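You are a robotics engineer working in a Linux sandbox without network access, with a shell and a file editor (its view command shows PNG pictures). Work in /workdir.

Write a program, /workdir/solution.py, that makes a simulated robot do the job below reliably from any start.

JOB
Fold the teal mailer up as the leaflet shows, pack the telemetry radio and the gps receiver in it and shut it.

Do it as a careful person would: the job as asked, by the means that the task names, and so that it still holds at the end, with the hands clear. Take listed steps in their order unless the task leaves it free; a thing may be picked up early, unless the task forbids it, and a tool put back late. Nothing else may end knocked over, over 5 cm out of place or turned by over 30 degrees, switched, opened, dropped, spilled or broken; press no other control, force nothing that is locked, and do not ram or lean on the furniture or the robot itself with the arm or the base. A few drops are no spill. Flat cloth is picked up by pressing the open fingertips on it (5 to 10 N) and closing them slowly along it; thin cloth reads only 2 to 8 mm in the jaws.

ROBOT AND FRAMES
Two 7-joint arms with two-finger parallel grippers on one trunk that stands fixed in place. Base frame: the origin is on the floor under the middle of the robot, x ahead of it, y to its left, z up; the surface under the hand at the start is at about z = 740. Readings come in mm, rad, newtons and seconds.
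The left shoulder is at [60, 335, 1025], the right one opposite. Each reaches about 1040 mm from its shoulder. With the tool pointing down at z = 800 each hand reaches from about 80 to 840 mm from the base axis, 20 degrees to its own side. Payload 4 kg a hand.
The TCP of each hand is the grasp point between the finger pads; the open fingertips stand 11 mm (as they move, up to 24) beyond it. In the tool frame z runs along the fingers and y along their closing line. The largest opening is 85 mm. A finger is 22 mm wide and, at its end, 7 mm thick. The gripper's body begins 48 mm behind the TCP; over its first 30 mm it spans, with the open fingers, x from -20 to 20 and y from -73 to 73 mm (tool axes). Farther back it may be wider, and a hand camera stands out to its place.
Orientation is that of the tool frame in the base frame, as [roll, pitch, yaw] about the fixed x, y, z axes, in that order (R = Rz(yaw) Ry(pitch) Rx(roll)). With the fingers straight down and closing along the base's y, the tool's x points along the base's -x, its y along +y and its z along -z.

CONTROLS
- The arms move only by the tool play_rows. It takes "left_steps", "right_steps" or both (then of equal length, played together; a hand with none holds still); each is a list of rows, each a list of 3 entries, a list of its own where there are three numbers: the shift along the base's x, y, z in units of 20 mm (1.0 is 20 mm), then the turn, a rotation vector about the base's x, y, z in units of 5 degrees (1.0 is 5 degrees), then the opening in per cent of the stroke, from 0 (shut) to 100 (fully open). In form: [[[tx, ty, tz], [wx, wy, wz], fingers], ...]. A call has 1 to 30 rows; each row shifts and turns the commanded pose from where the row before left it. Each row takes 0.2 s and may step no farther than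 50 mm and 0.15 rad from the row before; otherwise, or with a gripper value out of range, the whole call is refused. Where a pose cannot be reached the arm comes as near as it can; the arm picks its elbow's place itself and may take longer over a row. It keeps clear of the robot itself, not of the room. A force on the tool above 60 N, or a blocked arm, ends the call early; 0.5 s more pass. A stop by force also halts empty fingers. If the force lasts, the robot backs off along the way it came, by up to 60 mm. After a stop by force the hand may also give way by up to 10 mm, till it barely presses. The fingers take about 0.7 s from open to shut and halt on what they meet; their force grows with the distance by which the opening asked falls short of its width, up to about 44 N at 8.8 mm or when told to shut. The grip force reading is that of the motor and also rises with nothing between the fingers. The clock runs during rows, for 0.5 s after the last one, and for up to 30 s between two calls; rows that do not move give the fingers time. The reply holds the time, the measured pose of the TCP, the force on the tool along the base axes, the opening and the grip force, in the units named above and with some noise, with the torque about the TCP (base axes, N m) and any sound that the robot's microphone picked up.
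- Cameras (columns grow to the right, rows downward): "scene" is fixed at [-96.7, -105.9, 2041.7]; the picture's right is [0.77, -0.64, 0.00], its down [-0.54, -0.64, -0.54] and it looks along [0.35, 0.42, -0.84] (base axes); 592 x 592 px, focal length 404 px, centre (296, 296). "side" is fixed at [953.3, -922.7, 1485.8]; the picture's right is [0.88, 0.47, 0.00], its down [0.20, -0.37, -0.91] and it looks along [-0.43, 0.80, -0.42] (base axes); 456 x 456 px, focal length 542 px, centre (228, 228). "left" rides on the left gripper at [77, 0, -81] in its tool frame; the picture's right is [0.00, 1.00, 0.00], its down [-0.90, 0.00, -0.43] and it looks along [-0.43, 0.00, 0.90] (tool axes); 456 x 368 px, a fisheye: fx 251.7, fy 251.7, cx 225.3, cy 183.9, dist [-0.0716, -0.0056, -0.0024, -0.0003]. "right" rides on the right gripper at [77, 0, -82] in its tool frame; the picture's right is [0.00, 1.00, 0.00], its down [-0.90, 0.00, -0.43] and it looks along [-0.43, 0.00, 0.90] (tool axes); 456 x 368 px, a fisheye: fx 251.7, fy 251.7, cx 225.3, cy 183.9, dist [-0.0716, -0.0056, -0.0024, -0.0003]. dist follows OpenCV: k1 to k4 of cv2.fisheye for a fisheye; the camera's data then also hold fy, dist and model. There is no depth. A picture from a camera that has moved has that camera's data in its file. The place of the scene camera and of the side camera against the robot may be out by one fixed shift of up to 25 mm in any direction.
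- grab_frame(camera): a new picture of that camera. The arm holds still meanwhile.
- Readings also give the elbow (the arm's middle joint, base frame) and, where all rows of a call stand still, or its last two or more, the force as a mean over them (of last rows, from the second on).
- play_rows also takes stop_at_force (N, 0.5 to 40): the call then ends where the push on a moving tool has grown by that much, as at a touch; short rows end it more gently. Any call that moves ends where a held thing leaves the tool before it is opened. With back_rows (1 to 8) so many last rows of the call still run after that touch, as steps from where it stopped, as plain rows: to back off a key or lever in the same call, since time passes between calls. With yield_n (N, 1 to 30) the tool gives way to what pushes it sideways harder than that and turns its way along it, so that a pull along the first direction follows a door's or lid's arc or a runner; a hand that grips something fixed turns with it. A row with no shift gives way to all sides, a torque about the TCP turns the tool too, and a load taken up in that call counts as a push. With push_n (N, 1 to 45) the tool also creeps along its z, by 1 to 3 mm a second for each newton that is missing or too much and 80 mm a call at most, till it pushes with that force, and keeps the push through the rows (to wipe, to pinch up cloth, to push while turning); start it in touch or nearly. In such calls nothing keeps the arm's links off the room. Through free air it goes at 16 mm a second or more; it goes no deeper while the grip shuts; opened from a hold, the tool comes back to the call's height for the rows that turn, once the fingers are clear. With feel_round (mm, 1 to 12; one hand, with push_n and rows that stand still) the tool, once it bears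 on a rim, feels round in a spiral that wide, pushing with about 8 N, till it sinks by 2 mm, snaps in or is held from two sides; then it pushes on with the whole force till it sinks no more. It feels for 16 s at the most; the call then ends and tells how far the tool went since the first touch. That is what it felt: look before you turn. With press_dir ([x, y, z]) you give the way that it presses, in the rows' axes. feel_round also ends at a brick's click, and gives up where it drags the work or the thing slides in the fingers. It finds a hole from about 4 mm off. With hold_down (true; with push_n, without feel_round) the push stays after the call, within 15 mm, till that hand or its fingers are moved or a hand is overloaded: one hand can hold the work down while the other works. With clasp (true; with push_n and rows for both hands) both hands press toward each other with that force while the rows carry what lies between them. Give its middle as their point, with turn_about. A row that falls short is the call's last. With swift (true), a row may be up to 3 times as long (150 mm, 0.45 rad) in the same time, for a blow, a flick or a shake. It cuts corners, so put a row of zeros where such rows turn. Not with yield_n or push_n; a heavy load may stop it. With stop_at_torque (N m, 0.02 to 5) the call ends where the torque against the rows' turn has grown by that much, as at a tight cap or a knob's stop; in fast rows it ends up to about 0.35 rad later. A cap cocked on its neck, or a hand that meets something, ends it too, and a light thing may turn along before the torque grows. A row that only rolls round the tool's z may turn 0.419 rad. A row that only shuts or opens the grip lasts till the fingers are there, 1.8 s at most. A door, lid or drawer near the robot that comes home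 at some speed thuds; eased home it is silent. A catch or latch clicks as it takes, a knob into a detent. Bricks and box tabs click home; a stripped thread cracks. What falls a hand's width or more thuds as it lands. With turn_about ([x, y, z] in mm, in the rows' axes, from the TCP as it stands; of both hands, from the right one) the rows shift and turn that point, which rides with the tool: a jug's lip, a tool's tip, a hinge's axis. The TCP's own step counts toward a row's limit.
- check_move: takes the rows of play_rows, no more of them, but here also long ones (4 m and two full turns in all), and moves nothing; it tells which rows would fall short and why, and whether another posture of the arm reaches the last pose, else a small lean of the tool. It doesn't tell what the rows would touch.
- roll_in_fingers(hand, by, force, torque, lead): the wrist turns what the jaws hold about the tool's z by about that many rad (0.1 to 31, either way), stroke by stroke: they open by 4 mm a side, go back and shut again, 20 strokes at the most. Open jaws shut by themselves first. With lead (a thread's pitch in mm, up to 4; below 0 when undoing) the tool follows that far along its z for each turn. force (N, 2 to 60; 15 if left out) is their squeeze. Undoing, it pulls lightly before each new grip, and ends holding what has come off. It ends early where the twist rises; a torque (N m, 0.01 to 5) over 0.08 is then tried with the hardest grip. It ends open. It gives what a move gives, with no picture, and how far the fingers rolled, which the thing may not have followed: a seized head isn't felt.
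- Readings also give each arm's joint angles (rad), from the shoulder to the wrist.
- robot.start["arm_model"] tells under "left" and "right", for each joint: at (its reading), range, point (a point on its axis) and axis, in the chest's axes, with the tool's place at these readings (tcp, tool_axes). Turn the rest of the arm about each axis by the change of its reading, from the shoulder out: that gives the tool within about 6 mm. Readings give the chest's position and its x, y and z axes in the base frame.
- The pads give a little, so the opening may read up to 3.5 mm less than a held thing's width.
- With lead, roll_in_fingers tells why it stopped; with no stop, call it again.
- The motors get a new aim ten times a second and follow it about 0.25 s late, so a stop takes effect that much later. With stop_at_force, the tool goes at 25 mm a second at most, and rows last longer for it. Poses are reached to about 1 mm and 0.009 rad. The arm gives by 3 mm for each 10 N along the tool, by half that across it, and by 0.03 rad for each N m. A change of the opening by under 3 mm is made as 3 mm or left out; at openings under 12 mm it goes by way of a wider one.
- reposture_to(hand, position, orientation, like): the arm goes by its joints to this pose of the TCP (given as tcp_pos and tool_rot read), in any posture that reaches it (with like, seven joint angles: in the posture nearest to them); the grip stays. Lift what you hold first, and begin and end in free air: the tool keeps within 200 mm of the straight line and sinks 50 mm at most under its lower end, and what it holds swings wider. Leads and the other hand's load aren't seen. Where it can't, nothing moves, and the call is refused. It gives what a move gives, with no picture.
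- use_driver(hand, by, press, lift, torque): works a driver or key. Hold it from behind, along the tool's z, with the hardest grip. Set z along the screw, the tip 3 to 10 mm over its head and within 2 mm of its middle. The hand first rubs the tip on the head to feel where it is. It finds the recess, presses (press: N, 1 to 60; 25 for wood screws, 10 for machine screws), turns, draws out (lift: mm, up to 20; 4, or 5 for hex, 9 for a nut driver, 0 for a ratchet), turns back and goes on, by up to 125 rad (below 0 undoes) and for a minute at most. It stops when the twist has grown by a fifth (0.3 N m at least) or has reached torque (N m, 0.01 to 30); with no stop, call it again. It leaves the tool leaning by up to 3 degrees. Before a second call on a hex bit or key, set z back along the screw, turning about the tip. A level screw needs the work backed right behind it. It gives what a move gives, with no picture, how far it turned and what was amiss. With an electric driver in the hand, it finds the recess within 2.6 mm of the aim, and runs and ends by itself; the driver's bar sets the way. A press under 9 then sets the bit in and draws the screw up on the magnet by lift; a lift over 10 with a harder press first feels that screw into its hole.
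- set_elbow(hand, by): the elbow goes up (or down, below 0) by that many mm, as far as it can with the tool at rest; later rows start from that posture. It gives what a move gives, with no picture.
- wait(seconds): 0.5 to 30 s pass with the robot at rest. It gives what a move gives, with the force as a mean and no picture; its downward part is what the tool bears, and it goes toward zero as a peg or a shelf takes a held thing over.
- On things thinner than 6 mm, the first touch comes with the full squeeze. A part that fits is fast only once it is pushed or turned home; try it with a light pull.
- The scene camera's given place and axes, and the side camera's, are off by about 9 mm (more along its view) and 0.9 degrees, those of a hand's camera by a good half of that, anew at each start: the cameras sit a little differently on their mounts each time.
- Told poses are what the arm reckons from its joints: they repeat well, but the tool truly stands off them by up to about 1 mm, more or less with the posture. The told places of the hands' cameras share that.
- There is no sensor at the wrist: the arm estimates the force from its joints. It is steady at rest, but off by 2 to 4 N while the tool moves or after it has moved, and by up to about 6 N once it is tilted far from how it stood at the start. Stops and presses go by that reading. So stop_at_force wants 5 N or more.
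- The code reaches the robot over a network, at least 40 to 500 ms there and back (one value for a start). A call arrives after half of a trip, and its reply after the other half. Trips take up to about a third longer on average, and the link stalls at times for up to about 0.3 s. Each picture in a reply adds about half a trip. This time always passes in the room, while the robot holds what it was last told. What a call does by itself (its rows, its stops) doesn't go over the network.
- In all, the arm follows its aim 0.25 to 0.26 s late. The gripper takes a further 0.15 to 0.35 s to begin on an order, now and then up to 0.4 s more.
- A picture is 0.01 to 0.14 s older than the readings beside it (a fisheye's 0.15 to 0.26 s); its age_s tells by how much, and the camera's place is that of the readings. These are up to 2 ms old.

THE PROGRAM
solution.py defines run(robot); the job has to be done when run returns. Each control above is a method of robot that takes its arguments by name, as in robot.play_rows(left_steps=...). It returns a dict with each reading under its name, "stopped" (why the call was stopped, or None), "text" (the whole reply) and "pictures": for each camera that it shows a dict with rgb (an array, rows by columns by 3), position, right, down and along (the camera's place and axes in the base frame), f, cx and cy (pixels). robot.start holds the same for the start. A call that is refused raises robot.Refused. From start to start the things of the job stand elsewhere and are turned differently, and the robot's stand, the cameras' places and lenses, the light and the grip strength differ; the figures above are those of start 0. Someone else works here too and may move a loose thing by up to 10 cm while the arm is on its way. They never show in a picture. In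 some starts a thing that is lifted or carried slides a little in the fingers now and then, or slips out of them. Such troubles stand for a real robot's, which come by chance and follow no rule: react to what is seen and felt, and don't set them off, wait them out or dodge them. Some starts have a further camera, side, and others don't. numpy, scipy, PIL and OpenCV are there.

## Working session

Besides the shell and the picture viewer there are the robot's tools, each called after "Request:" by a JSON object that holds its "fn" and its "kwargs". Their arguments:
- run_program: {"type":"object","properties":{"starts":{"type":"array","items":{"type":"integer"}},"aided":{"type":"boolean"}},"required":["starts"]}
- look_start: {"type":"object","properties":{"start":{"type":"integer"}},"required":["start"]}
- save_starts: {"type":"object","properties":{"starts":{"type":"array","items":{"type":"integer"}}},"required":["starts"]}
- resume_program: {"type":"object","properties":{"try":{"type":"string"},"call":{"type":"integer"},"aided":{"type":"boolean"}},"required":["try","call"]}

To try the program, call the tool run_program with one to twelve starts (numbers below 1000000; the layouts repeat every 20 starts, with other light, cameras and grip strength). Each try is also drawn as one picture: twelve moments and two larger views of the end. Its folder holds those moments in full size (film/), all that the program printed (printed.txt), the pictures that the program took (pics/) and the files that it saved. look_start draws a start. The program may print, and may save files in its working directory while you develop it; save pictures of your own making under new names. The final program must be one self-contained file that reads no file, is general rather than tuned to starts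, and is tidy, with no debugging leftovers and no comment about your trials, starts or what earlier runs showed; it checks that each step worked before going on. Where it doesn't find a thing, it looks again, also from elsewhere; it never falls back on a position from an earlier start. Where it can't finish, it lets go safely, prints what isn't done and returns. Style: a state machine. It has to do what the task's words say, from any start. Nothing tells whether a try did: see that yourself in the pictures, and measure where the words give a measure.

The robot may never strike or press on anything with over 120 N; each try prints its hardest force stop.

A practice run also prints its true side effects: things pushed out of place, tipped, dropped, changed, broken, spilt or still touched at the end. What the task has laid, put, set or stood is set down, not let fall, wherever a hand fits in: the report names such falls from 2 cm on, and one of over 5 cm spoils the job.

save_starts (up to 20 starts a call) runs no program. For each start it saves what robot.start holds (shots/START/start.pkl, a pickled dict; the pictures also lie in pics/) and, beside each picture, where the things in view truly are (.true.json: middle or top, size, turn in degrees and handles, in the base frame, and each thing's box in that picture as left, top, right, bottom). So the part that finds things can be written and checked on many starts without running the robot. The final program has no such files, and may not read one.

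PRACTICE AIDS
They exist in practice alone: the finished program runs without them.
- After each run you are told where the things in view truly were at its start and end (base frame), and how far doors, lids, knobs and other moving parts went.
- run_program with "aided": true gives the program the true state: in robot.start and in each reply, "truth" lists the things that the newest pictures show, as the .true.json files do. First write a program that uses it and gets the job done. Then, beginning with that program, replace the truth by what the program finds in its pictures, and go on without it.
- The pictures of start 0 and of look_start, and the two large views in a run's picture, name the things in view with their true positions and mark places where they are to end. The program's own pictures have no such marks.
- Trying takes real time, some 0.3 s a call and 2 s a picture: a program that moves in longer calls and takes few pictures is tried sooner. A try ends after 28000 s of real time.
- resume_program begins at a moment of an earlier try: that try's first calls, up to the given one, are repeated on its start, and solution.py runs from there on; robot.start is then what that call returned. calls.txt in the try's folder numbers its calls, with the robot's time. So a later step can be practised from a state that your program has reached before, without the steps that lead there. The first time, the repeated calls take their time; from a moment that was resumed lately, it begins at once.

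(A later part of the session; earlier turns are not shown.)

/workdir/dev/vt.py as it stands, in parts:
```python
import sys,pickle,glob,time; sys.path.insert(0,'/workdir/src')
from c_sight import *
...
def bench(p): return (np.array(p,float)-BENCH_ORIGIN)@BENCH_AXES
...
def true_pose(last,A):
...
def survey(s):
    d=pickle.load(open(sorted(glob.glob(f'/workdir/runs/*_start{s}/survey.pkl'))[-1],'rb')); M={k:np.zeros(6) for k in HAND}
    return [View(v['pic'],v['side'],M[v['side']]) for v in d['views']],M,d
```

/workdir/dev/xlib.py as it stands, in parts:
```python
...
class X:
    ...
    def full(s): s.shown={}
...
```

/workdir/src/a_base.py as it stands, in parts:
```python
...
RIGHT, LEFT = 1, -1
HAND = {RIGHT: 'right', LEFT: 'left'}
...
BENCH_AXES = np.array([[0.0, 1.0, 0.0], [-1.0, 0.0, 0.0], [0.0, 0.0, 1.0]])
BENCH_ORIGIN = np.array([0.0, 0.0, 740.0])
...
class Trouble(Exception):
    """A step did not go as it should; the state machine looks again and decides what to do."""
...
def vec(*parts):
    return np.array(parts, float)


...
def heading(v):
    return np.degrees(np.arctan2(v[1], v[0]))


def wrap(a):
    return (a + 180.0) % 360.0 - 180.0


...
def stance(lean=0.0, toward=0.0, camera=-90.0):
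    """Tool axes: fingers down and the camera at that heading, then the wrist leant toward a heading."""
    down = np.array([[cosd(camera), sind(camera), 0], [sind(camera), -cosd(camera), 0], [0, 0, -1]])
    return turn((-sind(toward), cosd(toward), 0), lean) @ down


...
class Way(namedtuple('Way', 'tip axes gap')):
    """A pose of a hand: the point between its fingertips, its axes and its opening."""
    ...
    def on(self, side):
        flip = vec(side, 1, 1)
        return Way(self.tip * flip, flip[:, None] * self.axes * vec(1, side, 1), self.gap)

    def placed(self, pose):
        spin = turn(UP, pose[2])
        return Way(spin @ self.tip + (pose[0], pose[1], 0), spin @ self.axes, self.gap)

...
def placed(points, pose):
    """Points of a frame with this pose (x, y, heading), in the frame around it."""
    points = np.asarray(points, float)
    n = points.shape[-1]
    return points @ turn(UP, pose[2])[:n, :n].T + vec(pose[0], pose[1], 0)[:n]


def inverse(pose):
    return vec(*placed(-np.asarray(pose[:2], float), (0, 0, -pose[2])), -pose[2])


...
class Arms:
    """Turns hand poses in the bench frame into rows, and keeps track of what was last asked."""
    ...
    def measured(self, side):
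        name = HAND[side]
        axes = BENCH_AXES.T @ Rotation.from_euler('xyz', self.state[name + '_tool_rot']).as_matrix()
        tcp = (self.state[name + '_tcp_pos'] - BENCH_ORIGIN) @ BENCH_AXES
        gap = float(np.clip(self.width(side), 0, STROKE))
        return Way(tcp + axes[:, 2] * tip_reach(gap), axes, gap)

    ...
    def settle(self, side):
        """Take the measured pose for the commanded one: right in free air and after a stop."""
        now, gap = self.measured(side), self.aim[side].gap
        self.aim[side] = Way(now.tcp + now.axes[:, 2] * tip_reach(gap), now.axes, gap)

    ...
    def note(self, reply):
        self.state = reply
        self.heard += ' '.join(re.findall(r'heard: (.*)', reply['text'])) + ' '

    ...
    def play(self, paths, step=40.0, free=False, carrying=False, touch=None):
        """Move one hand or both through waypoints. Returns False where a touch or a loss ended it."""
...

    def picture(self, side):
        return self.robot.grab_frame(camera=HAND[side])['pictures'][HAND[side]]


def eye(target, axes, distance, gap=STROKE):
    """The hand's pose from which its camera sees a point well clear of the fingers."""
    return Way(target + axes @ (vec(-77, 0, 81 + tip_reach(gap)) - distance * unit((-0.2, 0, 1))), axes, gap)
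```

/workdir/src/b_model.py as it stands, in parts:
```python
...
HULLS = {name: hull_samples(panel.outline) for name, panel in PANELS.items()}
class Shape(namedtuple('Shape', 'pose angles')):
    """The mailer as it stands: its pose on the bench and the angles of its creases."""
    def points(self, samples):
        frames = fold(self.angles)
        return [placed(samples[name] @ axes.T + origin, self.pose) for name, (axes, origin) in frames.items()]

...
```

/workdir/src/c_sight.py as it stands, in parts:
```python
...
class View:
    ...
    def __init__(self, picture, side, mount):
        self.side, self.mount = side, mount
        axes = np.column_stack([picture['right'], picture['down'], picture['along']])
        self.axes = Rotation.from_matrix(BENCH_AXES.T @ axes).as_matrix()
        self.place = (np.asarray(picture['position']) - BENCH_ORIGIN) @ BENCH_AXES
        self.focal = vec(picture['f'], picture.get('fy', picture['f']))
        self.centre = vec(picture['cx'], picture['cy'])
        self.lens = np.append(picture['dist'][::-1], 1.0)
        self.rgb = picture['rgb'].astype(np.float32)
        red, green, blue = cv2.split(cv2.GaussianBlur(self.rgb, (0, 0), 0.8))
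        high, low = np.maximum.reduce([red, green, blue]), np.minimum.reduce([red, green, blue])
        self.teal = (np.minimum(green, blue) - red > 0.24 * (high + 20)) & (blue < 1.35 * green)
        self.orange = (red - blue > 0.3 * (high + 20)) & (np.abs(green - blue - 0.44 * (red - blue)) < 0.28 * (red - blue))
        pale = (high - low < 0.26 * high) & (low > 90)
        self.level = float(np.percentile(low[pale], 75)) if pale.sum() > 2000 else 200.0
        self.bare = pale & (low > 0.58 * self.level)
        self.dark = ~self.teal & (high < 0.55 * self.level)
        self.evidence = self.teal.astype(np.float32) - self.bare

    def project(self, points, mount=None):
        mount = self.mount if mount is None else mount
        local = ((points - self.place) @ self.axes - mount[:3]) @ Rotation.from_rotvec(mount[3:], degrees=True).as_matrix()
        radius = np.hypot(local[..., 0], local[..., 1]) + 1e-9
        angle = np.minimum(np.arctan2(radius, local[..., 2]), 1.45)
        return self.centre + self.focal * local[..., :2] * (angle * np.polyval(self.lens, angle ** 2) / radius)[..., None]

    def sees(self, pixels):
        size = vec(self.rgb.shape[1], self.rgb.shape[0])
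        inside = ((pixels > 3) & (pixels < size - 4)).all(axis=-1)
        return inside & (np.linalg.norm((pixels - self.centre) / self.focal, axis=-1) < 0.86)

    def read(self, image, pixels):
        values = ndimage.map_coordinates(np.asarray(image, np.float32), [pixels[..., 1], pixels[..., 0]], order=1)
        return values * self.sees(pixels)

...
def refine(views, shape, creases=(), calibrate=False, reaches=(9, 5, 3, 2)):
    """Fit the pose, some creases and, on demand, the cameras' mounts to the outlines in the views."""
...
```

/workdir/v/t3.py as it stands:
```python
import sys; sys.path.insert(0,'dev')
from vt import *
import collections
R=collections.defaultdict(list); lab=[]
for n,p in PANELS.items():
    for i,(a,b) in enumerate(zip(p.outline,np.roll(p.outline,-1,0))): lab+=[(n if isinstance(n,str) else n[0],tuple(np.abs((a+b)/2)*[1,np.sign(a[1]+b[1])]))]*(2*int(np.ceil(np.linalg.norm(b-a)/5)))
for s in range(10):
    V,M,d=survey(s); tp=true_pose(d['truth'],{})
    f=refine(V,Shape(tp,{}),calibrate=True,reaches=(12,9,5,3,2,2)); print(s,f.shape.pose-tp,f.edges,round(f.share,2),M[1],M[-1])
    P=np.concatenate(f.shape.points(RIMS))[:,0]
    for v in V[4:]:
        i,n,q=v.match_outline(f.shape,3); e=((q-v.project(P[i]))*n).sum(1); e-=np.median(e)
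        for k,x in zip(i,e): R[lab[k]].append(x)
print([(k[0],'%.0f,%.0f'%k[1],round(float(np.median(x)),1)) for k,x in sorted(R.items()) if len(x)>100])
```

```bash
cd /workdir && python3 - <<'E'
s=open('src/a_base.py').read()
s=s.replace('''    def picture(self, side):
''','''    def reposture(self, side, way, joints):
        """Go by the joints into the posture nearest to the given one."""
        turned = Rotation.from_matrix(BENCH_AXES @ way.axes).as_euler('xyz')
        self.note(self.robot.reposture_to(hand=HAND[side], position=(BENCH_AXES @ way.tcp + BENCH_ORIGIN).tolist(),
                                          orientation=turned.tolist(), like=list(joints)))
        self.settle(side)

    def joints(self, side):
        return np.asarray(self.state[HAND[side] + '_joint angles'])

    def picture(self, side):
''')
open('src/a_base.py','w').write(s)
E
cat > solution.py <<'E'
import sys,pickle; sys.path.insert(0,'/workdir/src')
from a_base import *
np.set_printoptions(precision=2,suppress=True,linewidth=200)
def run(robot):
    A=Arms(robot); out=[]; T={}; f=open('log.txt','w')
    def snap(s,tag):
        r=robot.grab_frame(camera=HAND[s]); t=r.get('truth') or []
        t=t.get('things',[]) if isinstance(t,dict) else t
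        T.update({x['name']:x for x in t}); print(tag,s,A.joints(s),A.state['time_s'],file=f,flush=True)
        out.append(dict(tag=tag,side=s,pic=r['pictures'][HAND[s]],state={k:v for k,v in A.state.items() if k not in('pictures','truth')},truth=t))
    def go(p):
        try: A.play({s:w+w[-1:] for s,w in p.items()},free=True)
        except Trouble as e: print('trouble',len(out))
    HOME=Way((300,460,300),stance(camera=-125),85); J=(-0.5,0.55,-1.1,1.6,0.5,1.4,2.0)
    go({s:[Way(HOME.on(s).tip,A.aim[s].axes,85)] for s in HAND})
    for s in HAND:
        A.reposture(s,HOME.on(s),J); print('home',s,A.joints(s),A.state['time_s'],A.state['stopped'],A.measured(s).tip,file=f)
    for x,y,cam in ((430,400,-125),(170,370,-90)):
        go({s:[Way((x,y,310),stance(camera=cam),85).on(s)] for s in HAND})
        for s in HAND: snap(s,'map')
    go({LEFT:[HOME.on(LEFT)]})
    for s in HAND:
        for c,R,d in (((40,580,0),stance(15,-90),350),((0,490,0),stance(25,-45,-135),290),((0,510,0),stance(22,0,180),330)):
            go({s:[eye(vec(*c),R,d).on(s)]}); snap(s,'cal')
        go({s:[HOME.on(s)]}); print('home',s,A.joints(s),file=f)
    pickle.dump(dict(views=out,truth=T),open('survey.pkl','wb'))
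E
```

```text
(no output)
```

Request:
{"fn": "run_program", "kwargs": {"starts": [12,18], "aided": true}}

```text
start 12: the program ran to its end; ended at 64 s after 24 calls; force stops 0; side effects: none; picture: runs/030_start12/film.png
truly, at the start (base frame, mm): teal mailer middle [429.0, 70.0, 741.0], turned -72.0 degrees; telemetry radio middle [549.0, 310.0, 748.0], turned 161.0 degrees; teal mailer inside top [433.0, 71.0, 743.0], turned -72.0 degrees; gps receiver middle [694.0, -42.0, 748.0], turned -33.0 degrees; teal mailer left lid wing middle [557.0, 214.0, 741.0], turned to 0.0 degrees (shut 90.0, open 0.0); teal mailer left back ear middle [475.0, 199.0, 741.0], turned to 0.0 degrees (shut 90.0, open 0.0); teal mailer left inner wall middle [374.0, 245.0, 741.0], turned to 0.0 degrees (shut 90.0, open 0.0); teal mailer left wall top middle [383.0, 214.0, 741.0], turned to 0.0 degrees (shut 90.0, open 0.0); teal mailer left outer wall middle [393.0, 182.0, 741.0], turned to -0.0 degrees (shut 90.0, open 0.0); teal mailer tuck flap middle [661.0, 144.0, 741.0], turned to -0.0 degrees (shut 90.0, open 0.0); teal mailer lid middle [587.0, 120.0, 741.0], turned to -0.0 degrees (shut 90.0, open 0.0); teal mailer back wall middle [509.0, 95.0, 741.0], turned to -0.0 degrees (shut 90.0, open 0.0)
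truly, at the end (base frame, mm): teal mailer middle [429.0, 70.0, 741.0], turned -72.0 degrees; telemetry radio middle [549.0, 310.0, 748.0], turned 161.0 degrees; teal mailer inside top [433.0, 71.0, 743.0], turned -72.0 degrees; gps receiver middle [694.0, -42.0, 748.0], turned -33.0 degrees; teal mailer left inner wall middle [374.0, 245.0, 741.0], turned to 0.0 degrees (shut 90.0, open 0.0); teal mailer left back ear middle [475.0, 199.0, 741.0], turned to 0.0 degrees (shut 90.0, open 0.0); teal mailer left wall top middle [383.0, 214.0, 741.0], turned to 0.0 degrees (shut 90.0, open 0.0); teal mailer left lid wing middle [557.0, 214.0, 741.0], turned to 0.0 degrees (shut 90.0, open 0.0); teal mailer left outer wall middle [393.0, 182.0, 741.0], turned to -0.0 degrees (shut 90.0, open 0.0); teal mailer right inner wall middle [485.0, -104.0, 741.0], turned to 0.0 degrees (shut 90.0, open 0.0); teal mailer left front ear middle [318.0, 149.0, 741.0], turned to -0.0 degrees (shut 90.0, open 0.0); teal mailer back wall middle [509.0, 95.0, 741.0], turned to -0.0 degrees (shut 90.0, open 0.0); teal mailer lid middle [587.0, 120.0, 741.0], turned to -0.0 degrees (shut 90.0, open 0.0); teal mailer right wall top middle [475.0, -74.0, 741.0], turned to 0.0 degrees (shut 90.0, open 0.0); teal mailer right front ear middle [384.0, -58.0, 741.0], turned to -0.0 degrees (shut 90.0, open 0.0); teal mailer tuck flap middle [661.0, 144.0, 741.0], turned to -0.0 degrees (shut 90.0, open 0.0)
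truly, parts that move: teal mailer left lid wing turns from 90 (shut) to 0 (open) degrees: 0 at the start, 0 to 0 on the way, 0 at the end; teal mailer left back ear turns from 90 (shut) to 0 (open) degrees: 0 at the start, 0 to 0 on the way, 0 at the end; teal mailer left inner wall turns from 90 (shut) to 0 (open) degrees: 0 at the start, 0 to 0 on the way, 0 at the end; teal mailer left wall top turns from 90 (shut) to 0 (open) degrees: 0 at the start, 0 to 0 on the way, 0 at the end; teal mailer left outer wall turns from 90 (shut) to 0 (open) degrees: -0 at the start, -0 to -0 on the way, -0 at the end; teal mailer tuck flap turns from 90 (shut) to 0 (open) degrees: -0 at the start, -0 to -0 on the way, -0 at the end; teal mailer lid turns from 90 (shut) to 0 (open) degrees: -0 at the start, -0 to -0 on the way, -0 at the end; teal mailer back wall turns from 90 (shut) to 0 (open) degrees: -0 at the start, -0 to -0 on the way, -0 at the end

start 18: the program ran to its end; ended at 48 s after 24 calls; force stops 0; side effects: none; picture: runs/030_start18/film.png
truly, at the start (base frame, mm): teal mailer middle [336.0, 109.0, 741.0], turned -67.0 degrees; telemetry radio middle [403.0, 397.0, 748.0], turned 40.0 degrees; teal mailer inside top [339.0, 111.0, 743.0], turned -67.0 degrees; gps receiver middle [549.0, -101.0, 748.0], turned 52.0 degrees; teal mailer right inner wall middle [407.0, -59.0, 741.0], turned to 0.0 degrees (shut 90.0, open 0.0); teal mailer right wall top middle [395.0, -30.0, 741.0], turned to 0.0 degrees (shut 90.0, open 0.0); teal mailer right outer wall middle [382.0, 0.0, 741.0], turned to -0.0 degrees (shut 90.0, open 0.0); teal mailer right back ear middle [454.0, 41.0, 741.0], turned to 0.0 degrees (shut 90.0,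 open 0.0); teal mailer right front ear middle [303.0, -23.0, 741.0], turned to -0.0 degrees (shut 90.0, open 0.0); teal mailer right lid wing middle [527.0, 83.0, 741.0], turned to 0.0 degrees (shut 90.0, open 0.0); teal mailer back wall middle [413.0, 142.0, 741.0], turned to -0.0 degrees (shut 90.0, open 0.0); teal mailer lid middle [488.0, 174.0, 741.0], turned to -0.0 degrees (shut 90.0, open 0.0); teal mailer front wall middle [259.0, 76.0, 741.0], turned to 0.0 degrees (shut 90.0, open 0.0); teal mailer left lid wing middle [450.0, 265.0, 741.0], turned to 0.0 degrees (shut 90.0, open 0.0); leaflet middle [790.0, 38.0, 873.0], turned -92.0 degrees; teal mailer tuck flap middle [560.0, 205.0, 741.0], turned to -0.0 degrees (shut 90.0, open 0.0)
truly, at the end (base frame, mm): teal mailer middle [336.0, 109.0, 741.0], turned -67.0 degrees; telemetry radio middle [403.0, 397.0, 748.0], turned 40.0 degrees; teal mailer inside top [339.0, 111.0, 743.0], turned -67.0 degrees; gps receiver middle [549.0, -101.0, 748.0], turned 52.0 degrees; teal mailer left lid wing middle [450.0, 265.0, 741.0], turned to 0.0 degrees (shut 90.0, open 0.0); teal mailer left back ear middle [368.0, 241.0, 741.0], turned to 0.0 degrees (shut 90.0, open 0.0); teal mailer lid middle [488.0, 174.0, 741.0], turned to -0.0 degrees (shut 90.0, open 0.0); teal mailer tuck flap middle [560.0, 205.0, 741.0], turned to -0.0 degrees (shut 90.0, open 0.0); teal mailer back wall middle [413.0, 142.0, 741.0], turned to -0.0 degrees (shut 90.0, open 0.0); teal mailer left outer wall middle [289.0, 218.0, 741.0], turned to -0.0 degrees (shut 90.0, open 0.0); teal mailer left wall top middle [276.0, 248.0, 741.0], turned to 0.0 degrees (shut 90.0, open 0.0); teal mailer left inner wall middle [264.0, 278.0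, 741.0], turned to 0.0 degrees (shut 90.0, open 0.0); teal mailer right lid wing middle [527.0, 83.0, 741.0], turned to 0.0 degrees (shut 90.0, open 0.0); teal mailer right inner wall middle [407.0, -59.0, 741.0], turned to 0.0 degrees (shut 90.0, open 0.0); teal mailer right back ear middle [454.0, 41.0, 741.0], turned to 0.0 degrees (shut 90.0, open 0.0); teal mailer left front ear middle [217.0, 177.0, 741.0], turned to -0.0 degrees (shut 90.0, open 0.0)
truly, parts that move: teal mailer right inner wall turns from 90 (shut) to 0 (open) degrees: 0 at the start, 0 to 0 on the way, 0 at the end; teal mailer right wall top turns from 90 (shut) to 0 (open) degrees: 0 at the start, 0 to 0 on the way, 0 at the end; teal mailer right outer wall turns from 90 (shut) to 0 (open) degrees: -0 at the start, -0 to -0 on the way, -0 at the end; teal mailer right back ear turns from 90 (shut) to 0 (open) degrees: 0 at the start, 0 to 0 on the way, 0 at the end; teal mailer right front ear turns from 90 (shut) to 0 (open) degrees: -0 at the start, -0 to -0 on the way, -0 at the end; teal mailer right lid wing turns from 90 (shut) to 0 (open) degrees: 0 at the start, 0 to 0 on the way, 0 at the end; teal mailer back wall turns from 90 (shut) to 0 (open) degrees: -0 at the start, -0 to -0 on the way, -0 at the end; teal mailer lid turns from 90 (shut) to 0 (open) degrees: -0 at the start, -0 to -0 on the way, -0 at the end
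```

```bash
cd /workdir && ./ll; sed -i 's/for s in range(10):/for s in map(int,sys.argv[1:]):/; s/^print(\[(k/#/' v/t3.py; python3 v/t3.py 12 18
```

```text
home 1 [-0.65  0.39 -1.04  1.56  0.34  1.39  2.12] 5.6 None [299.85 459.8  299.43]
home -1 [-0.64  0.39 -1.02  1.55  0.34  1.39  2.12] 21.2 None [-299.93  459.58  299.73]
map 1 [-1.15  0.25 -1.08  1.66  0.23  1.37  2.57] 22.8
map -1 [-1.18  0.25 -1.1   1.67  0.23  1.36  2.57] 22.8
map 1 [-0.49  0.29 -1.24  1.67  0.28  1.38  2.35] 25.6
map -1 [-0.49  0.3  -1.24  1.67  0.29  1.39  2.34] 25.6
cal 1 [ 0.12  0.62 -0.92  1.45  0.75  1.2   1.99] 30.1
cal 1 [-0.14  0.4  -0.84  2.08  0.58  0.41  1.27] 32.6
cal 1 [-0.29  0.62 -0.86  1.6   0.13  0.94  1.08] 35.1
home 1 [-0.68  0.42 -1.12  1.56  0.39  1.4   2.07]
cal -1 [ 0.1   0.63 -0.96  1.45  0.77  1.21  1.98] 40.0
cal -1 [-0.16  0.41 -0.87  2.08  0.58  0.41  1.27] 42.5
cal -1 [-0.29  0.63 -0.87  1.59  0.15  0.95  1.06] 45.0
home -1 [-0.71  0.44 -1.16  1.56  0.41  1.41  2.05]
12 [-0.7 -0.3 -0. ] 2847 1.0 [ 0.7  3.5  4.2 -0.  -0.2  0.3] [ 0.9  3.1 -0.3 -0.4 -0.4 -0.7]
18 [-0.2  0.3  0.1] 2403 1.0 [-0.2 -1.3 -4.6 -0.6 -0.4 -0.1] [ 4.1  2.6 -0.7 -0.5  0.1 -0.8]
```

```bash
cd /workdir && cat > src/d_bench.py <<'E'
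from c_sight import *
# ---------------------------------------------------------------- the bench and the loose things

CELL = 5.0
GRID = np.stack(np.meshgrid(np.arange(-650, 651, CELL), np.arange(100, 1001, CELL)), axis=-1)


def lifted(points, z):
    return np.concatenate([points, np.full(points.shape[:-1] + (1,), float(z))], axis=-1)


def on_grid(field, points):
    cells = (np.asarray(points, float)[..., :2] - GRID[0, 0]) / CELL
    values = ndimage.map_coordinates(field.astype(np.float32), cells.reshape(-1, 2).T[::-1], order=1)
    return values.reshape(cells.shape[:-1])


def footprint(shape):
    mask = np.zeros(GRID.shape[:2], np.uint8)
    for hull in shape.points(HULLS):
        cv2.fillPoly(mask, [np.round((hull[0, :, :2] - GRID[0, 0]) / CELL).astype(np.int32)], 1)
    return mask > 0


def distance_to(mask):
    return ndimage.distance_transform_edt(~mask) * CELL


def parts_of(mask):
    labels, count = ndimage.label(mask)
    return [labels == k + 1 for k in range(count)]


def map_table(views, shape):
    """The bare stretch of table round the blank: smooth, pale and joined to it in some view."""
    blank = distance_to(footprint(shape))
    table = np.zeros(GRID.shape[:2], bool)
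    for view in views:
        pixels = view.project(lifted(GRID, 0))
        light = np.log(view.rgb.min(axis=2) + 20)
        lines = ndimage.gaussian_gradient_magnitude(light, 1.0) > 0.018
        plain = view.read(view.bare & ~lines, pixels) > 0.9
        wide = distance_to(~plain) > 22
        for part in parts_of(wide):
            if blank[part].min() < 45:
                table |= distance_to(part) <= 27
    return table
E
cat > v/t4.py <<'E'
import sys; sys.path.insert(0,'dev')
from vt import *
from d_bench import *
ims=[]
for s in map(int,sys.argv[1:]):
    V,M,d=survey(s); tp=true_pose(d['truth'],{})
    f=refine(V,Shape(tp,{}),calibrate=True,reaches=(12,9,5,3,2,2)); T=map_table(V,f.shape)
    st=[]
    for v in V:
        px=v.project(lifted(GRID,0)); im=np.dstack([v.read(v.rgb[...,c],px) for c in(2,1,0)])*200/v.level; im[~v.sees(px)|(v.read(v.rgb.max(2)<0.3*v.level,px)>.1)]=np.nan; st.append(im)
    im=np.nan_to_num(np.nanmedian(st,0)).clip(0,255).astype(np.uint8); im=cv2.resize(im,None,fx=1.6,fy=1.6)
    c,_=cv2.findContours(cv2.resize(T.astype(np.uint8),None,fx=1.6,fy=1.6,interpolation=cv2.INTER_NEAREST),cv2.RETR_LIST,cv2.CHAIN_APPROX_NONE); cv2.drawContours(im,c,-1,(0,0,255),1)
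    im=im[::-1].copy(); cv2.putText(im,str(s),(3,285),0,.7,(0,255,255),2); ims.append(im)
while len(ims)%4: ims.append(ims[0]*0)
cv2.imwrite('v/a.png',np.vstack([np.hstack(ims[i:i+4]) for i in range(0,len(ims),4)]))
E
python3 -W ignore v/t4.py 0 1 2 3 4 5 6 7 8 9 12 18
```

```text
(no output)
```

View /workdir/v/a.png

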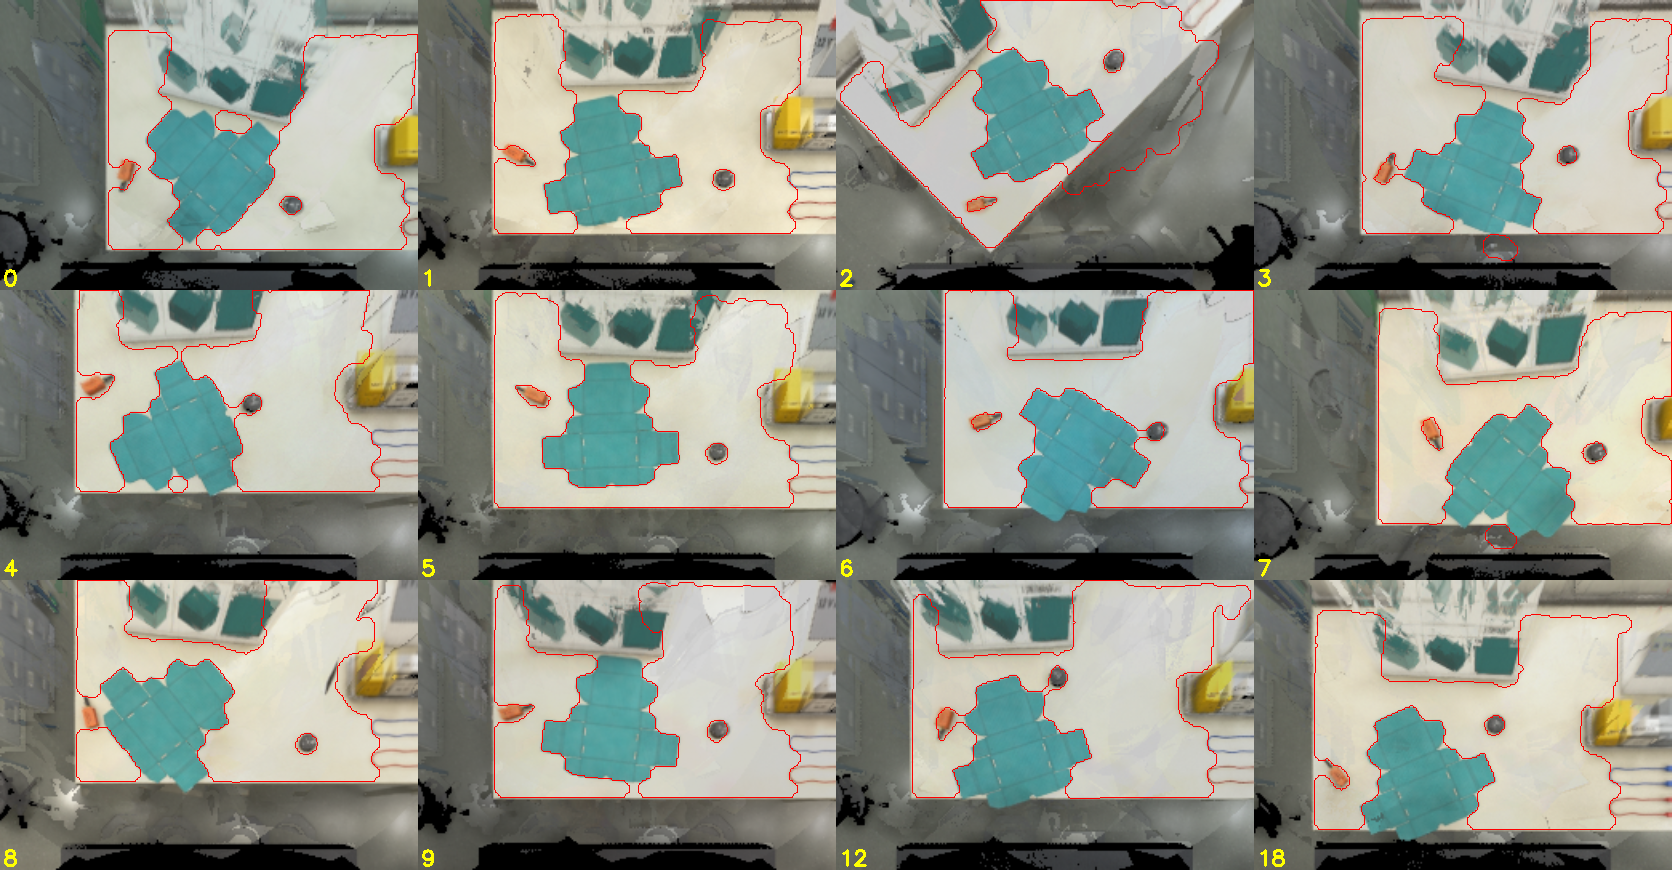

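```bash
cd /workdir && sed -i 's/np.percentile(low\[pale\], 75)/np.percentile(low[pale], 85)/' src/c_sight.py && python3 - <<'E'
s=open('src/d_bench.py').read()
a=s.index('def parts_of')
s=s[:a]+'''def parts_of(mask, least):
    labels, count = ndimage.label(mask)
    return [labels == k for k in np.flatnonzero(np.bincount(labels.ravel()) >= least) if k > 0]


def convex(mask):
    hull = cv2.convexHull(np.argwhere(mask)[:, ::-1].astype(np.int32))
    return cv2.fillConvexPoly(np.zeros(mask.shape, np.uint8), hull, 1) > 0


def vote(views, feature, points, shown=lambda view: np.ones(view.teal.shape)):
    """The share of the views that show a feature at each point."""
    yes = seen = 0
    for view in views:
        pixels = view.project(points)
        visible = view.read(shown(view), pixels)
        yes, seen = yes + visible * view.read(feature(view), pixels), seen + visible
    return yes / np.maximum(seen, min(len(views), 2.5))


def unhidden(view):
    return ~ndimage.binary_dilation(view.rgb.max(axis=2) < 0.3 * view.level, iterations=5)


def plain(view):
    return view.bare & (ndimage.gaussian_gradient_magnitude(np.log(view.rgb.min(axis=2) + 20), 1.0) < 0.018)


class Bench:
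    """For each spot, how far it lies within the table's edges, and how far from what must not be touched."""

    def __init__(self, views, shape):
        blank, ground = distance_to(footprint(shape)), lifted(GRID, 0)
        self.bare = vote(views, plain, ground, unhidden) > 0.55
        cores = [part for part in parts_of(distance_to(~self.bare) > 22, 60) if blank[part].min() < 45]
        if not cores:
            raise Trouble('no bare table is seen round the mailer')
        self.bare = distance_to(np.logical_or.reduce(cores)) <= 27
        table = convex(self.bare)
        self.inland = distance_to(~table) - distance_to(table)
        printed = (vote(views, lambda view: view.teal, ground, unhidden) > 0.4) & (blank > 20)
        self.cluttered = (self.inland > 15) & ~self.bare & (blank > 10) | printed
        self.clear = distance_to(self.cluttered)

    def leave_out(self, items):
        """Clutter is what is neither one of the items nor a mere gap between them and the blank."""
        cluttered = self.cluttered
        for item in items:
            cluttered = cluttered & (item.distance(GRID) > 22)
        core = distance_to(~cluttered) > 20
        self.clear = distance_to(cluttered & (distance_to(core) < 45))


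Kind = namedtuple('Kind', 'name width area back front')
RADIO = Kind('telemetry radio', 32.0, 2000.0, 29.0, 66.0)
GPS = Kind('gps receiver', 52.0, 2250.0, 26.0, 26.0)
ITEM_HEIGHT = 16.0


class Item(namedtuple('Item', 'kind pose')):
    """A thing to pack. Its pose is the middle of its body and the heading of its antenna, if it has one."""

    def distance(self, points):
        local = placed(points, inverse(self.pose))
        radius = self.kind.width / 2
        along = local[..., 0] - np.clip(local[..., 0], radius - self.kind.back, self.kind.front - radius)
        return np.hypot(along, local[..., 1]) - radius


def spot(views, kind, centre, reach, allowed=None, rest=0.0):
    """Find an item on a surface of some height: the radio by its orange body, the receiver as a dark disc."""
    cell = max(1.0, reach / 200)
    steps = np.arange(-reach, reach, cell)
    grid = np.stack(np.meshgrid(centre[0] + steps, centre[1] + steps), axis=-1)
    height = rest + ITEM_HEIGHT / 2
    mask = vote(views, lambda view: view.orange if kind is RADIO else view.dark, lifted(grid, height)) > 0.5
    if allowed:
        mask &= allowed(grid)
    mask = ndimage.binary_fill_holes(ndimage.binary_closing(mask, iterations=round(3 / cell)))
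    candidates = []
    for part in parts_of(ndimage.binary_opening(mask, iterations=round(6 / cell)), 0.5 * kind.area / cell ** 2):
        points = grid[part]
        spread, axes = np.linalg.eigh(np.cov(points.T))
        wrong = (abs(np.log(len(points) * cell ** 2 / kind.area))
                 + abs(np.log(np.sqrt(spread[1] / spread[0]) * kind.width / (2 * kind.back))))
        candidates.append((wrong, *points.mean(axis=0), heading(axes[:, 1])))
    if not candidates or min(candidates)[0] > 0.7:
        return None
    pose = vec(*min(candidates)[1:])
    if kind is RADIO:
        ends = placed([[(way * k, 0, height) for k in range(36, 62, 2)] for way in (1, -1)], pose)
        ahead, behind = vote(views, lambda view: view.dark, ends).sum(axis=1)
        pose[2] = wrap(pose[2] + 180 * (behind > ahead))
    return Item(kind, pose)
'''
open('src/d_bench.py','w').write(s)
s=open('v/t4.py').read()
s=s.replace("T=map_table(V,f.shape)","""t=time.time(); B=Bench(V,f.shape); I=[spot(V,k,(0,550),600,lambda g:on_grid(B.inland,g)>0) for k in (RADIO,GPS)]; B.leave_out([i for i in I if i]); T=B.clear==0
    o=[]
    for i in I:
        if i is None: o.append(None); continue
        tr=d['truth'][i.kind.name]; p=vec(*bench(tr['centre'])[:2],tr['yaw']+90); o+=[placed(i.pose[:2],inverse(p))]+([round(wrap(i.pose[2]-p[2]),1)] if i.kind is RADIO else [])
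    print(s,*o,'%.1f'%(time.time()-t))""")
s=s.replace("    im=im[::-1]","    c,_=cv2.findContours(cv2.resize((B.inland>0).astype(np.uint8),None,fx=1.6,fy=1.6,interpolation=cv2.INTER_NEAREST),cv2.RETR_LIST,cv2.CHAIN_APPROX_NONE); cv2.drawContours(im,c,-1,(255,0,0),1)\n    im=im[::-1]")
open('v/t4.py','w').write(s)
E
python3 -W ignore v/t4.py 0 1 2 3 4 5 6 7 8 9 12 18
```

```text
0 [-18.5  -1.4] 0.7 [-1.   2.9] 1.0
1 [-20.3  -0.7] 0.4 [-6.7 -5.9] 1.0
2 [-17.7   0.3] 0.1 [10.   5.6] 1.0
3 [-19.2   0.6] -4.2 [ 4.  -9.5] 1.0
4 [-18.9  -0.4] -8.7 None 1.0
5 [-15.2  -0.2] -2.5 [-3.3 -1.3] 1.0
6 [-17.5   0.7] -2.3 [ 2.8 -4.2] 1.0
7 [-17.9  -0.3] 3.0 [ 3.5 -1.2] 1.0
8 [-18.7   0.3] 3.7 None 1.0
9 [-15.9  -1.2] 1.0 [7.2 6.6] 1.0
12 [-18.   -0.8] -1.1 [-2.3 -0.5] 1.0
18 [-19.1   0.3] 0.6 [-0.6  0.7] 1.0
```

View /workdir/v/a.png

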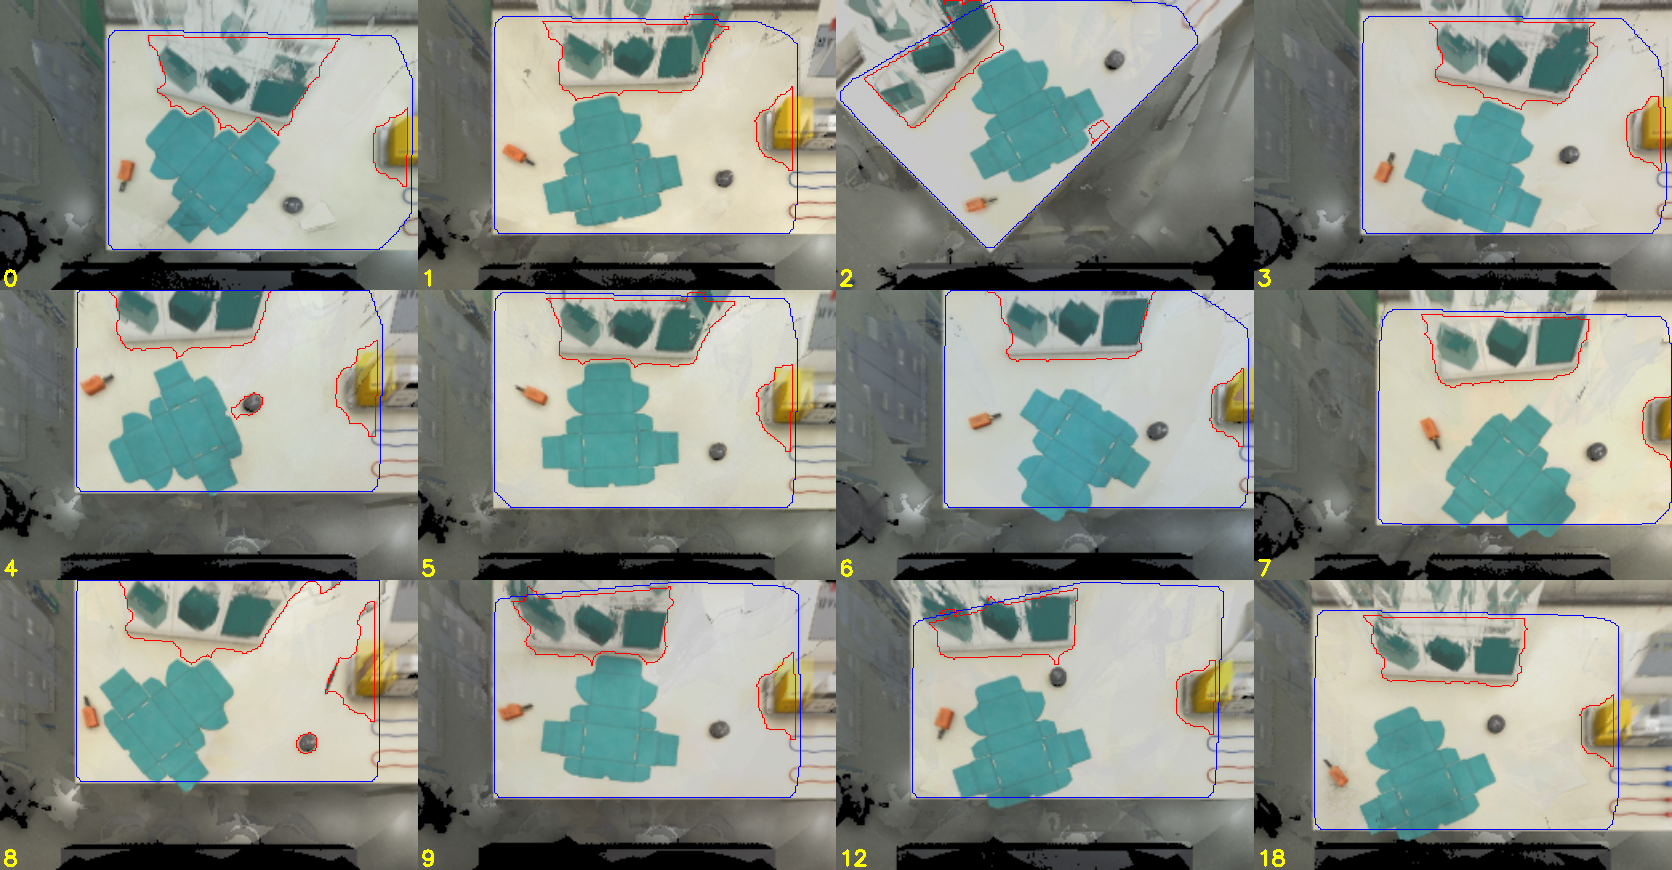

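```bash
cd /workdir && python3 - <<'E'
s=open('src/d_bench.py').read()
a=s.index('class Bench:')
s=s[:a]+'''def blackish(view):
    return np.clip((0.85 - view.rgb.max(axis=2) / view.level) / 0.3, 0, 1) * ~(view.teal | view.orange)


class Bench:
    """For each spot, how far it lies within the table's edges, and how far from what must not be touched."""

    def __init__(self, views, shape):
        self.blank, ground = distance_to(footprint(shape)), lifted(GRID, 0)
        self.plain = vote(views, plain, ground, unhidden) > 0.55
        self.printed = (vote(views, lambda view: view.teal, ground, unhidden) > 0.4) & (self.blank > 20)
        table = convex(self.stretch(self.plain))
        self.inland = distance_to(~table) - distance_to(table)
        self.mark_clutter([])

    def stretch(self, mask):
        """The wide parts of a mask that adjoin the blank."""
        cores = [part for part in parts_of(distance_to(~mask) > 22, 60) if self.blank[part].min() < 45]
        if not cores:
            raise Trouble('no bare table is seen round the mailer')
        return distance_to(np.logical_or.reduce(cores)) <= 27

    def mark_clutter(self, items):
        free = self.plain | (self.blank <= 12) | (self.inland <= 12)
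        for item in items:
            free |= item.distance(GRID) < 20
        self.clear = distance_to((self.inland > 12) & ~self.stretch(free) | self.printed)


Kind = namedtuple('Kind', 'name width back front')
RADIO = Kind('telemetry radio', 32.0, 29.5, 65.5)
GPS = Kind('gps receiver', 52.0, 26.0, 26.0)
ITEM_HEIGHT = 16.0


class Item(namedtuple('Item', 'kind pose')):
    """A thing to pack. Its pose is the middle of its body and the heading of its antenna, if it has one."""

    def distance(self, points):
        local = placed(points, inverse(self.pose))
        radius = self.kind.width / 2
        along = local[..., 0] - np.clip(local[..., 0], radius - self.kind.back, self.kind.front - radius)
        return np.hypot(along, local[..., 1]) - radius


def spot_receiver(views, grid, cell, allowed):
    """The receiver is a dark disc with something else round it."""
    steps = cell * np.arange(-round(36 / cell), round(36 / cell) + 1)
    radius = np.hypot(*np.meshgrid(steps, steps))
    disc, ring = (radius < 26) * (radius + 10), (radius > 27) * (radius < 35.0)
    score = cv2.filter2D(vote(views, blackish, grid), -1, disc / disc.sum() - ring / ring.sum()) * allowed
    if score.max() < 0.52:
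        return None
    return vec(*grid[np.unravel_index(score.argmax(), score.shape)][:2], 0)


def spot_radio(views, grid, cell, allowed):
    """The radio is an orange oblong with a black antenna at one end."""
    mask = ndimage.binary_closing((vote(views, lambda view: view.orange, grid) > 0.5) & allowed, iterations=2)
    candidates = []
    for part in parts_of(ndimage.binary_fill_holes(mask), 1000 / cell ** 2):
        points = grid[part][:, :2]
        spread, axes = np.linalg.eigh(np.cov(points.T))
        wrong = np.abs(np.log(np.sqrt(12 * spread) / (RADIO.width + 2, 2 * RADIO.back + 2))).sum()
        candidates.append((wrong, *points.mean(axis=0), heading(axes[:, 1])))
    if not candidates or min(candidates)[0] > 0.6:
        return None
    pose = vec(*min(candidates)[1:])
    ends = placed([[(way * k, 0, grid[0, 0, 2]) for k in range(36, 62, 2)] for way in (1, -1)], pose)
    ahead, behind = vote(views, blackish, ends).sum(axis=1)
    return vec(*pose[:2], wrap(pose[2] + 180 * (behind > ahead)))


def spot(views, kind, centre, reach, bench, rest=0.0):
    """Find an item within some reach of a point, lying at some height over the table."""
    cell = max(1.0, reach / 200)
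    steps = np.arange(-reach, reach, cell)
    grid = lifted(np.stack(np.meshgrid(centre[0] + steps, centre[1] + steps), axis=-1), rest + ITEM_HEIGHT / 2)
    pose = (spot_radio if kind is RADIO else spot_receiver)(views, grid, cell, on_grid(bench.inland, grid) > 0)
    return None if pose is None else Item(kind, pose)
'''
open('src/d_bench.py','w').write(s)
s=open('v/t4.py').read()
s=s.replace("lambda g:on_grid(B.inland,g)>0)","B)").replace("leave_out","mark_clutter")
open('v/t4.py','w').write(s)
E
sed -i 's/    if score.max() < 0.52:/    DBG.append(round(float(score.max()),2))\n    if score.max() < 0.52:/; s/^CELL = 5.0/DBG=[]\nCELL = 5.0/' src/d_bench.py; echo 'print(DBG)' >> v/t4.py; python3 -W ignore v/t4.py 0 1 2 3 4 5 6 7 8 9 12 18
```

```text
0 [-18.8  -1.6] 0.2 [-0.6 -1.3] 1.1
1 [-20.4  -0.9] 1.0 [-0.6 -1.3] 1.1
2 [-17.8   0. ] 0.1 None 1.1
3 [-19.4   0.8] -3.2 [-2. -1.] 1.0
4 [-19.1  -0.3] -8.8 [-0.5 -3. ] 1.1
5 [-15.5  -0.2] -3.0 [-1.3  0.6] 1.0
6 [-17.4   0.7] -3.7 None 1.0
7 [-17.8  -0.4] 3.0 [1.9 1.2] 1.0
8 [-18.7   0.3] 3.7 [2.  0.4] 1.0
9 [-16.   -1.2] -0.4 None 1.0
12 [-17.8  -0.9] 0.3 [0. 0.] 1.0
18 [-18.5   0.2] 0.9 [-0.2 -1.4] 1.1
[0.64, 0.59, 0.4, 0.58, 0.54, 0.56, 0.51, 0.58, 0.7, 0.46, 0.57, 0.72]
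```

```bash
cd /workdir && python3 - <<'E'
s=open('src/d_bench.py').read()
s=s.replace('''    score = cv2.filter2D(vote(views, blackish, grid), -1, disc / disc.sum() - ring / ring.sum()) * allowed
    DBG.append(round(float(score.max()),2))
''','''    scores = []
    for view in views:
        pixels = view.project(grid)
        image = view.read(blackish(view), pixels)
        scores.append(cv2.filter2D(image, -1, disc / disc.sum())
                      - cv2.filter2D(np.where(view.sees(pixels), image, 1), -1, ring / ring.sum()))
    score = np.sort(scores, axis=0)[-3:].mean(axis=0) * allowed
    k=np.unravel_index(score.argmax(), score.shape); DBG.append((round(float(score.max()),2),round(float(score[np.linalg.norm(grid-grid[k],axis=-1)>50].max(initial=0)),2)))
''')
s=s.replace("if score.max() < 0.52","if score.max() < 0.45")
open('src/d_bench.py','w').write(s)
E
python3 -W ignore v/t4.py 0 1 2 3 4 5 6 7 8 9 12 18; python3 -c "
import cv2
im=cv2.imread('v/a.png'); cv2.imwrite('v/a.png',cv2.resize(im,None,fx=.7,fy=.7,interpolation=cv2.INTER_AREA))"
```

```text
0 [-18.8  -1.6] 0.2 [-0.6 -1.3] 1.1
1 [-20.4  -0.9] 1.0 [-0.6 -1.3] 1.1
2 [-17.8   0. ] 0.1 [9.6 6. ] 1.1
3 [-19.4   0.8] -3.2 [-2. -1.] 1.1
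4 [-19.1  -0.3] -8.8 [0. 0.] 1.1
5 [-15.5  -0.2] -3.0 [-1.3  0.6] 1.1
6 [-17.4   0.7] -3.7 [-1.  2.] 1.0
7 [-17.8  -0.4] 3.0 [1.9 1.2] 1.1
8 [-18.7   0.3] 3.7 [2.  0.4] 1.1
9 [-16.   -1.2] -0.4 [-1.1  0.9] 1.0
12 [-17.8  -0.9] 0.3 [0. 0.] 1.1
18 [-18.5   0.2] 0.9 [-0.2 -1.4] 1.1
[(0.7, 0.33), (0.71, 0.46), (0.54, 0.35), (0.72, 0.32), (0.65, 0.3), (0.68, 0.41), (0.67, 0.47), (0.71, 0.5), (0.7, 0.46), (0.64, 0.39), (0.71, 0.31), (0.8, 0.39)]
```

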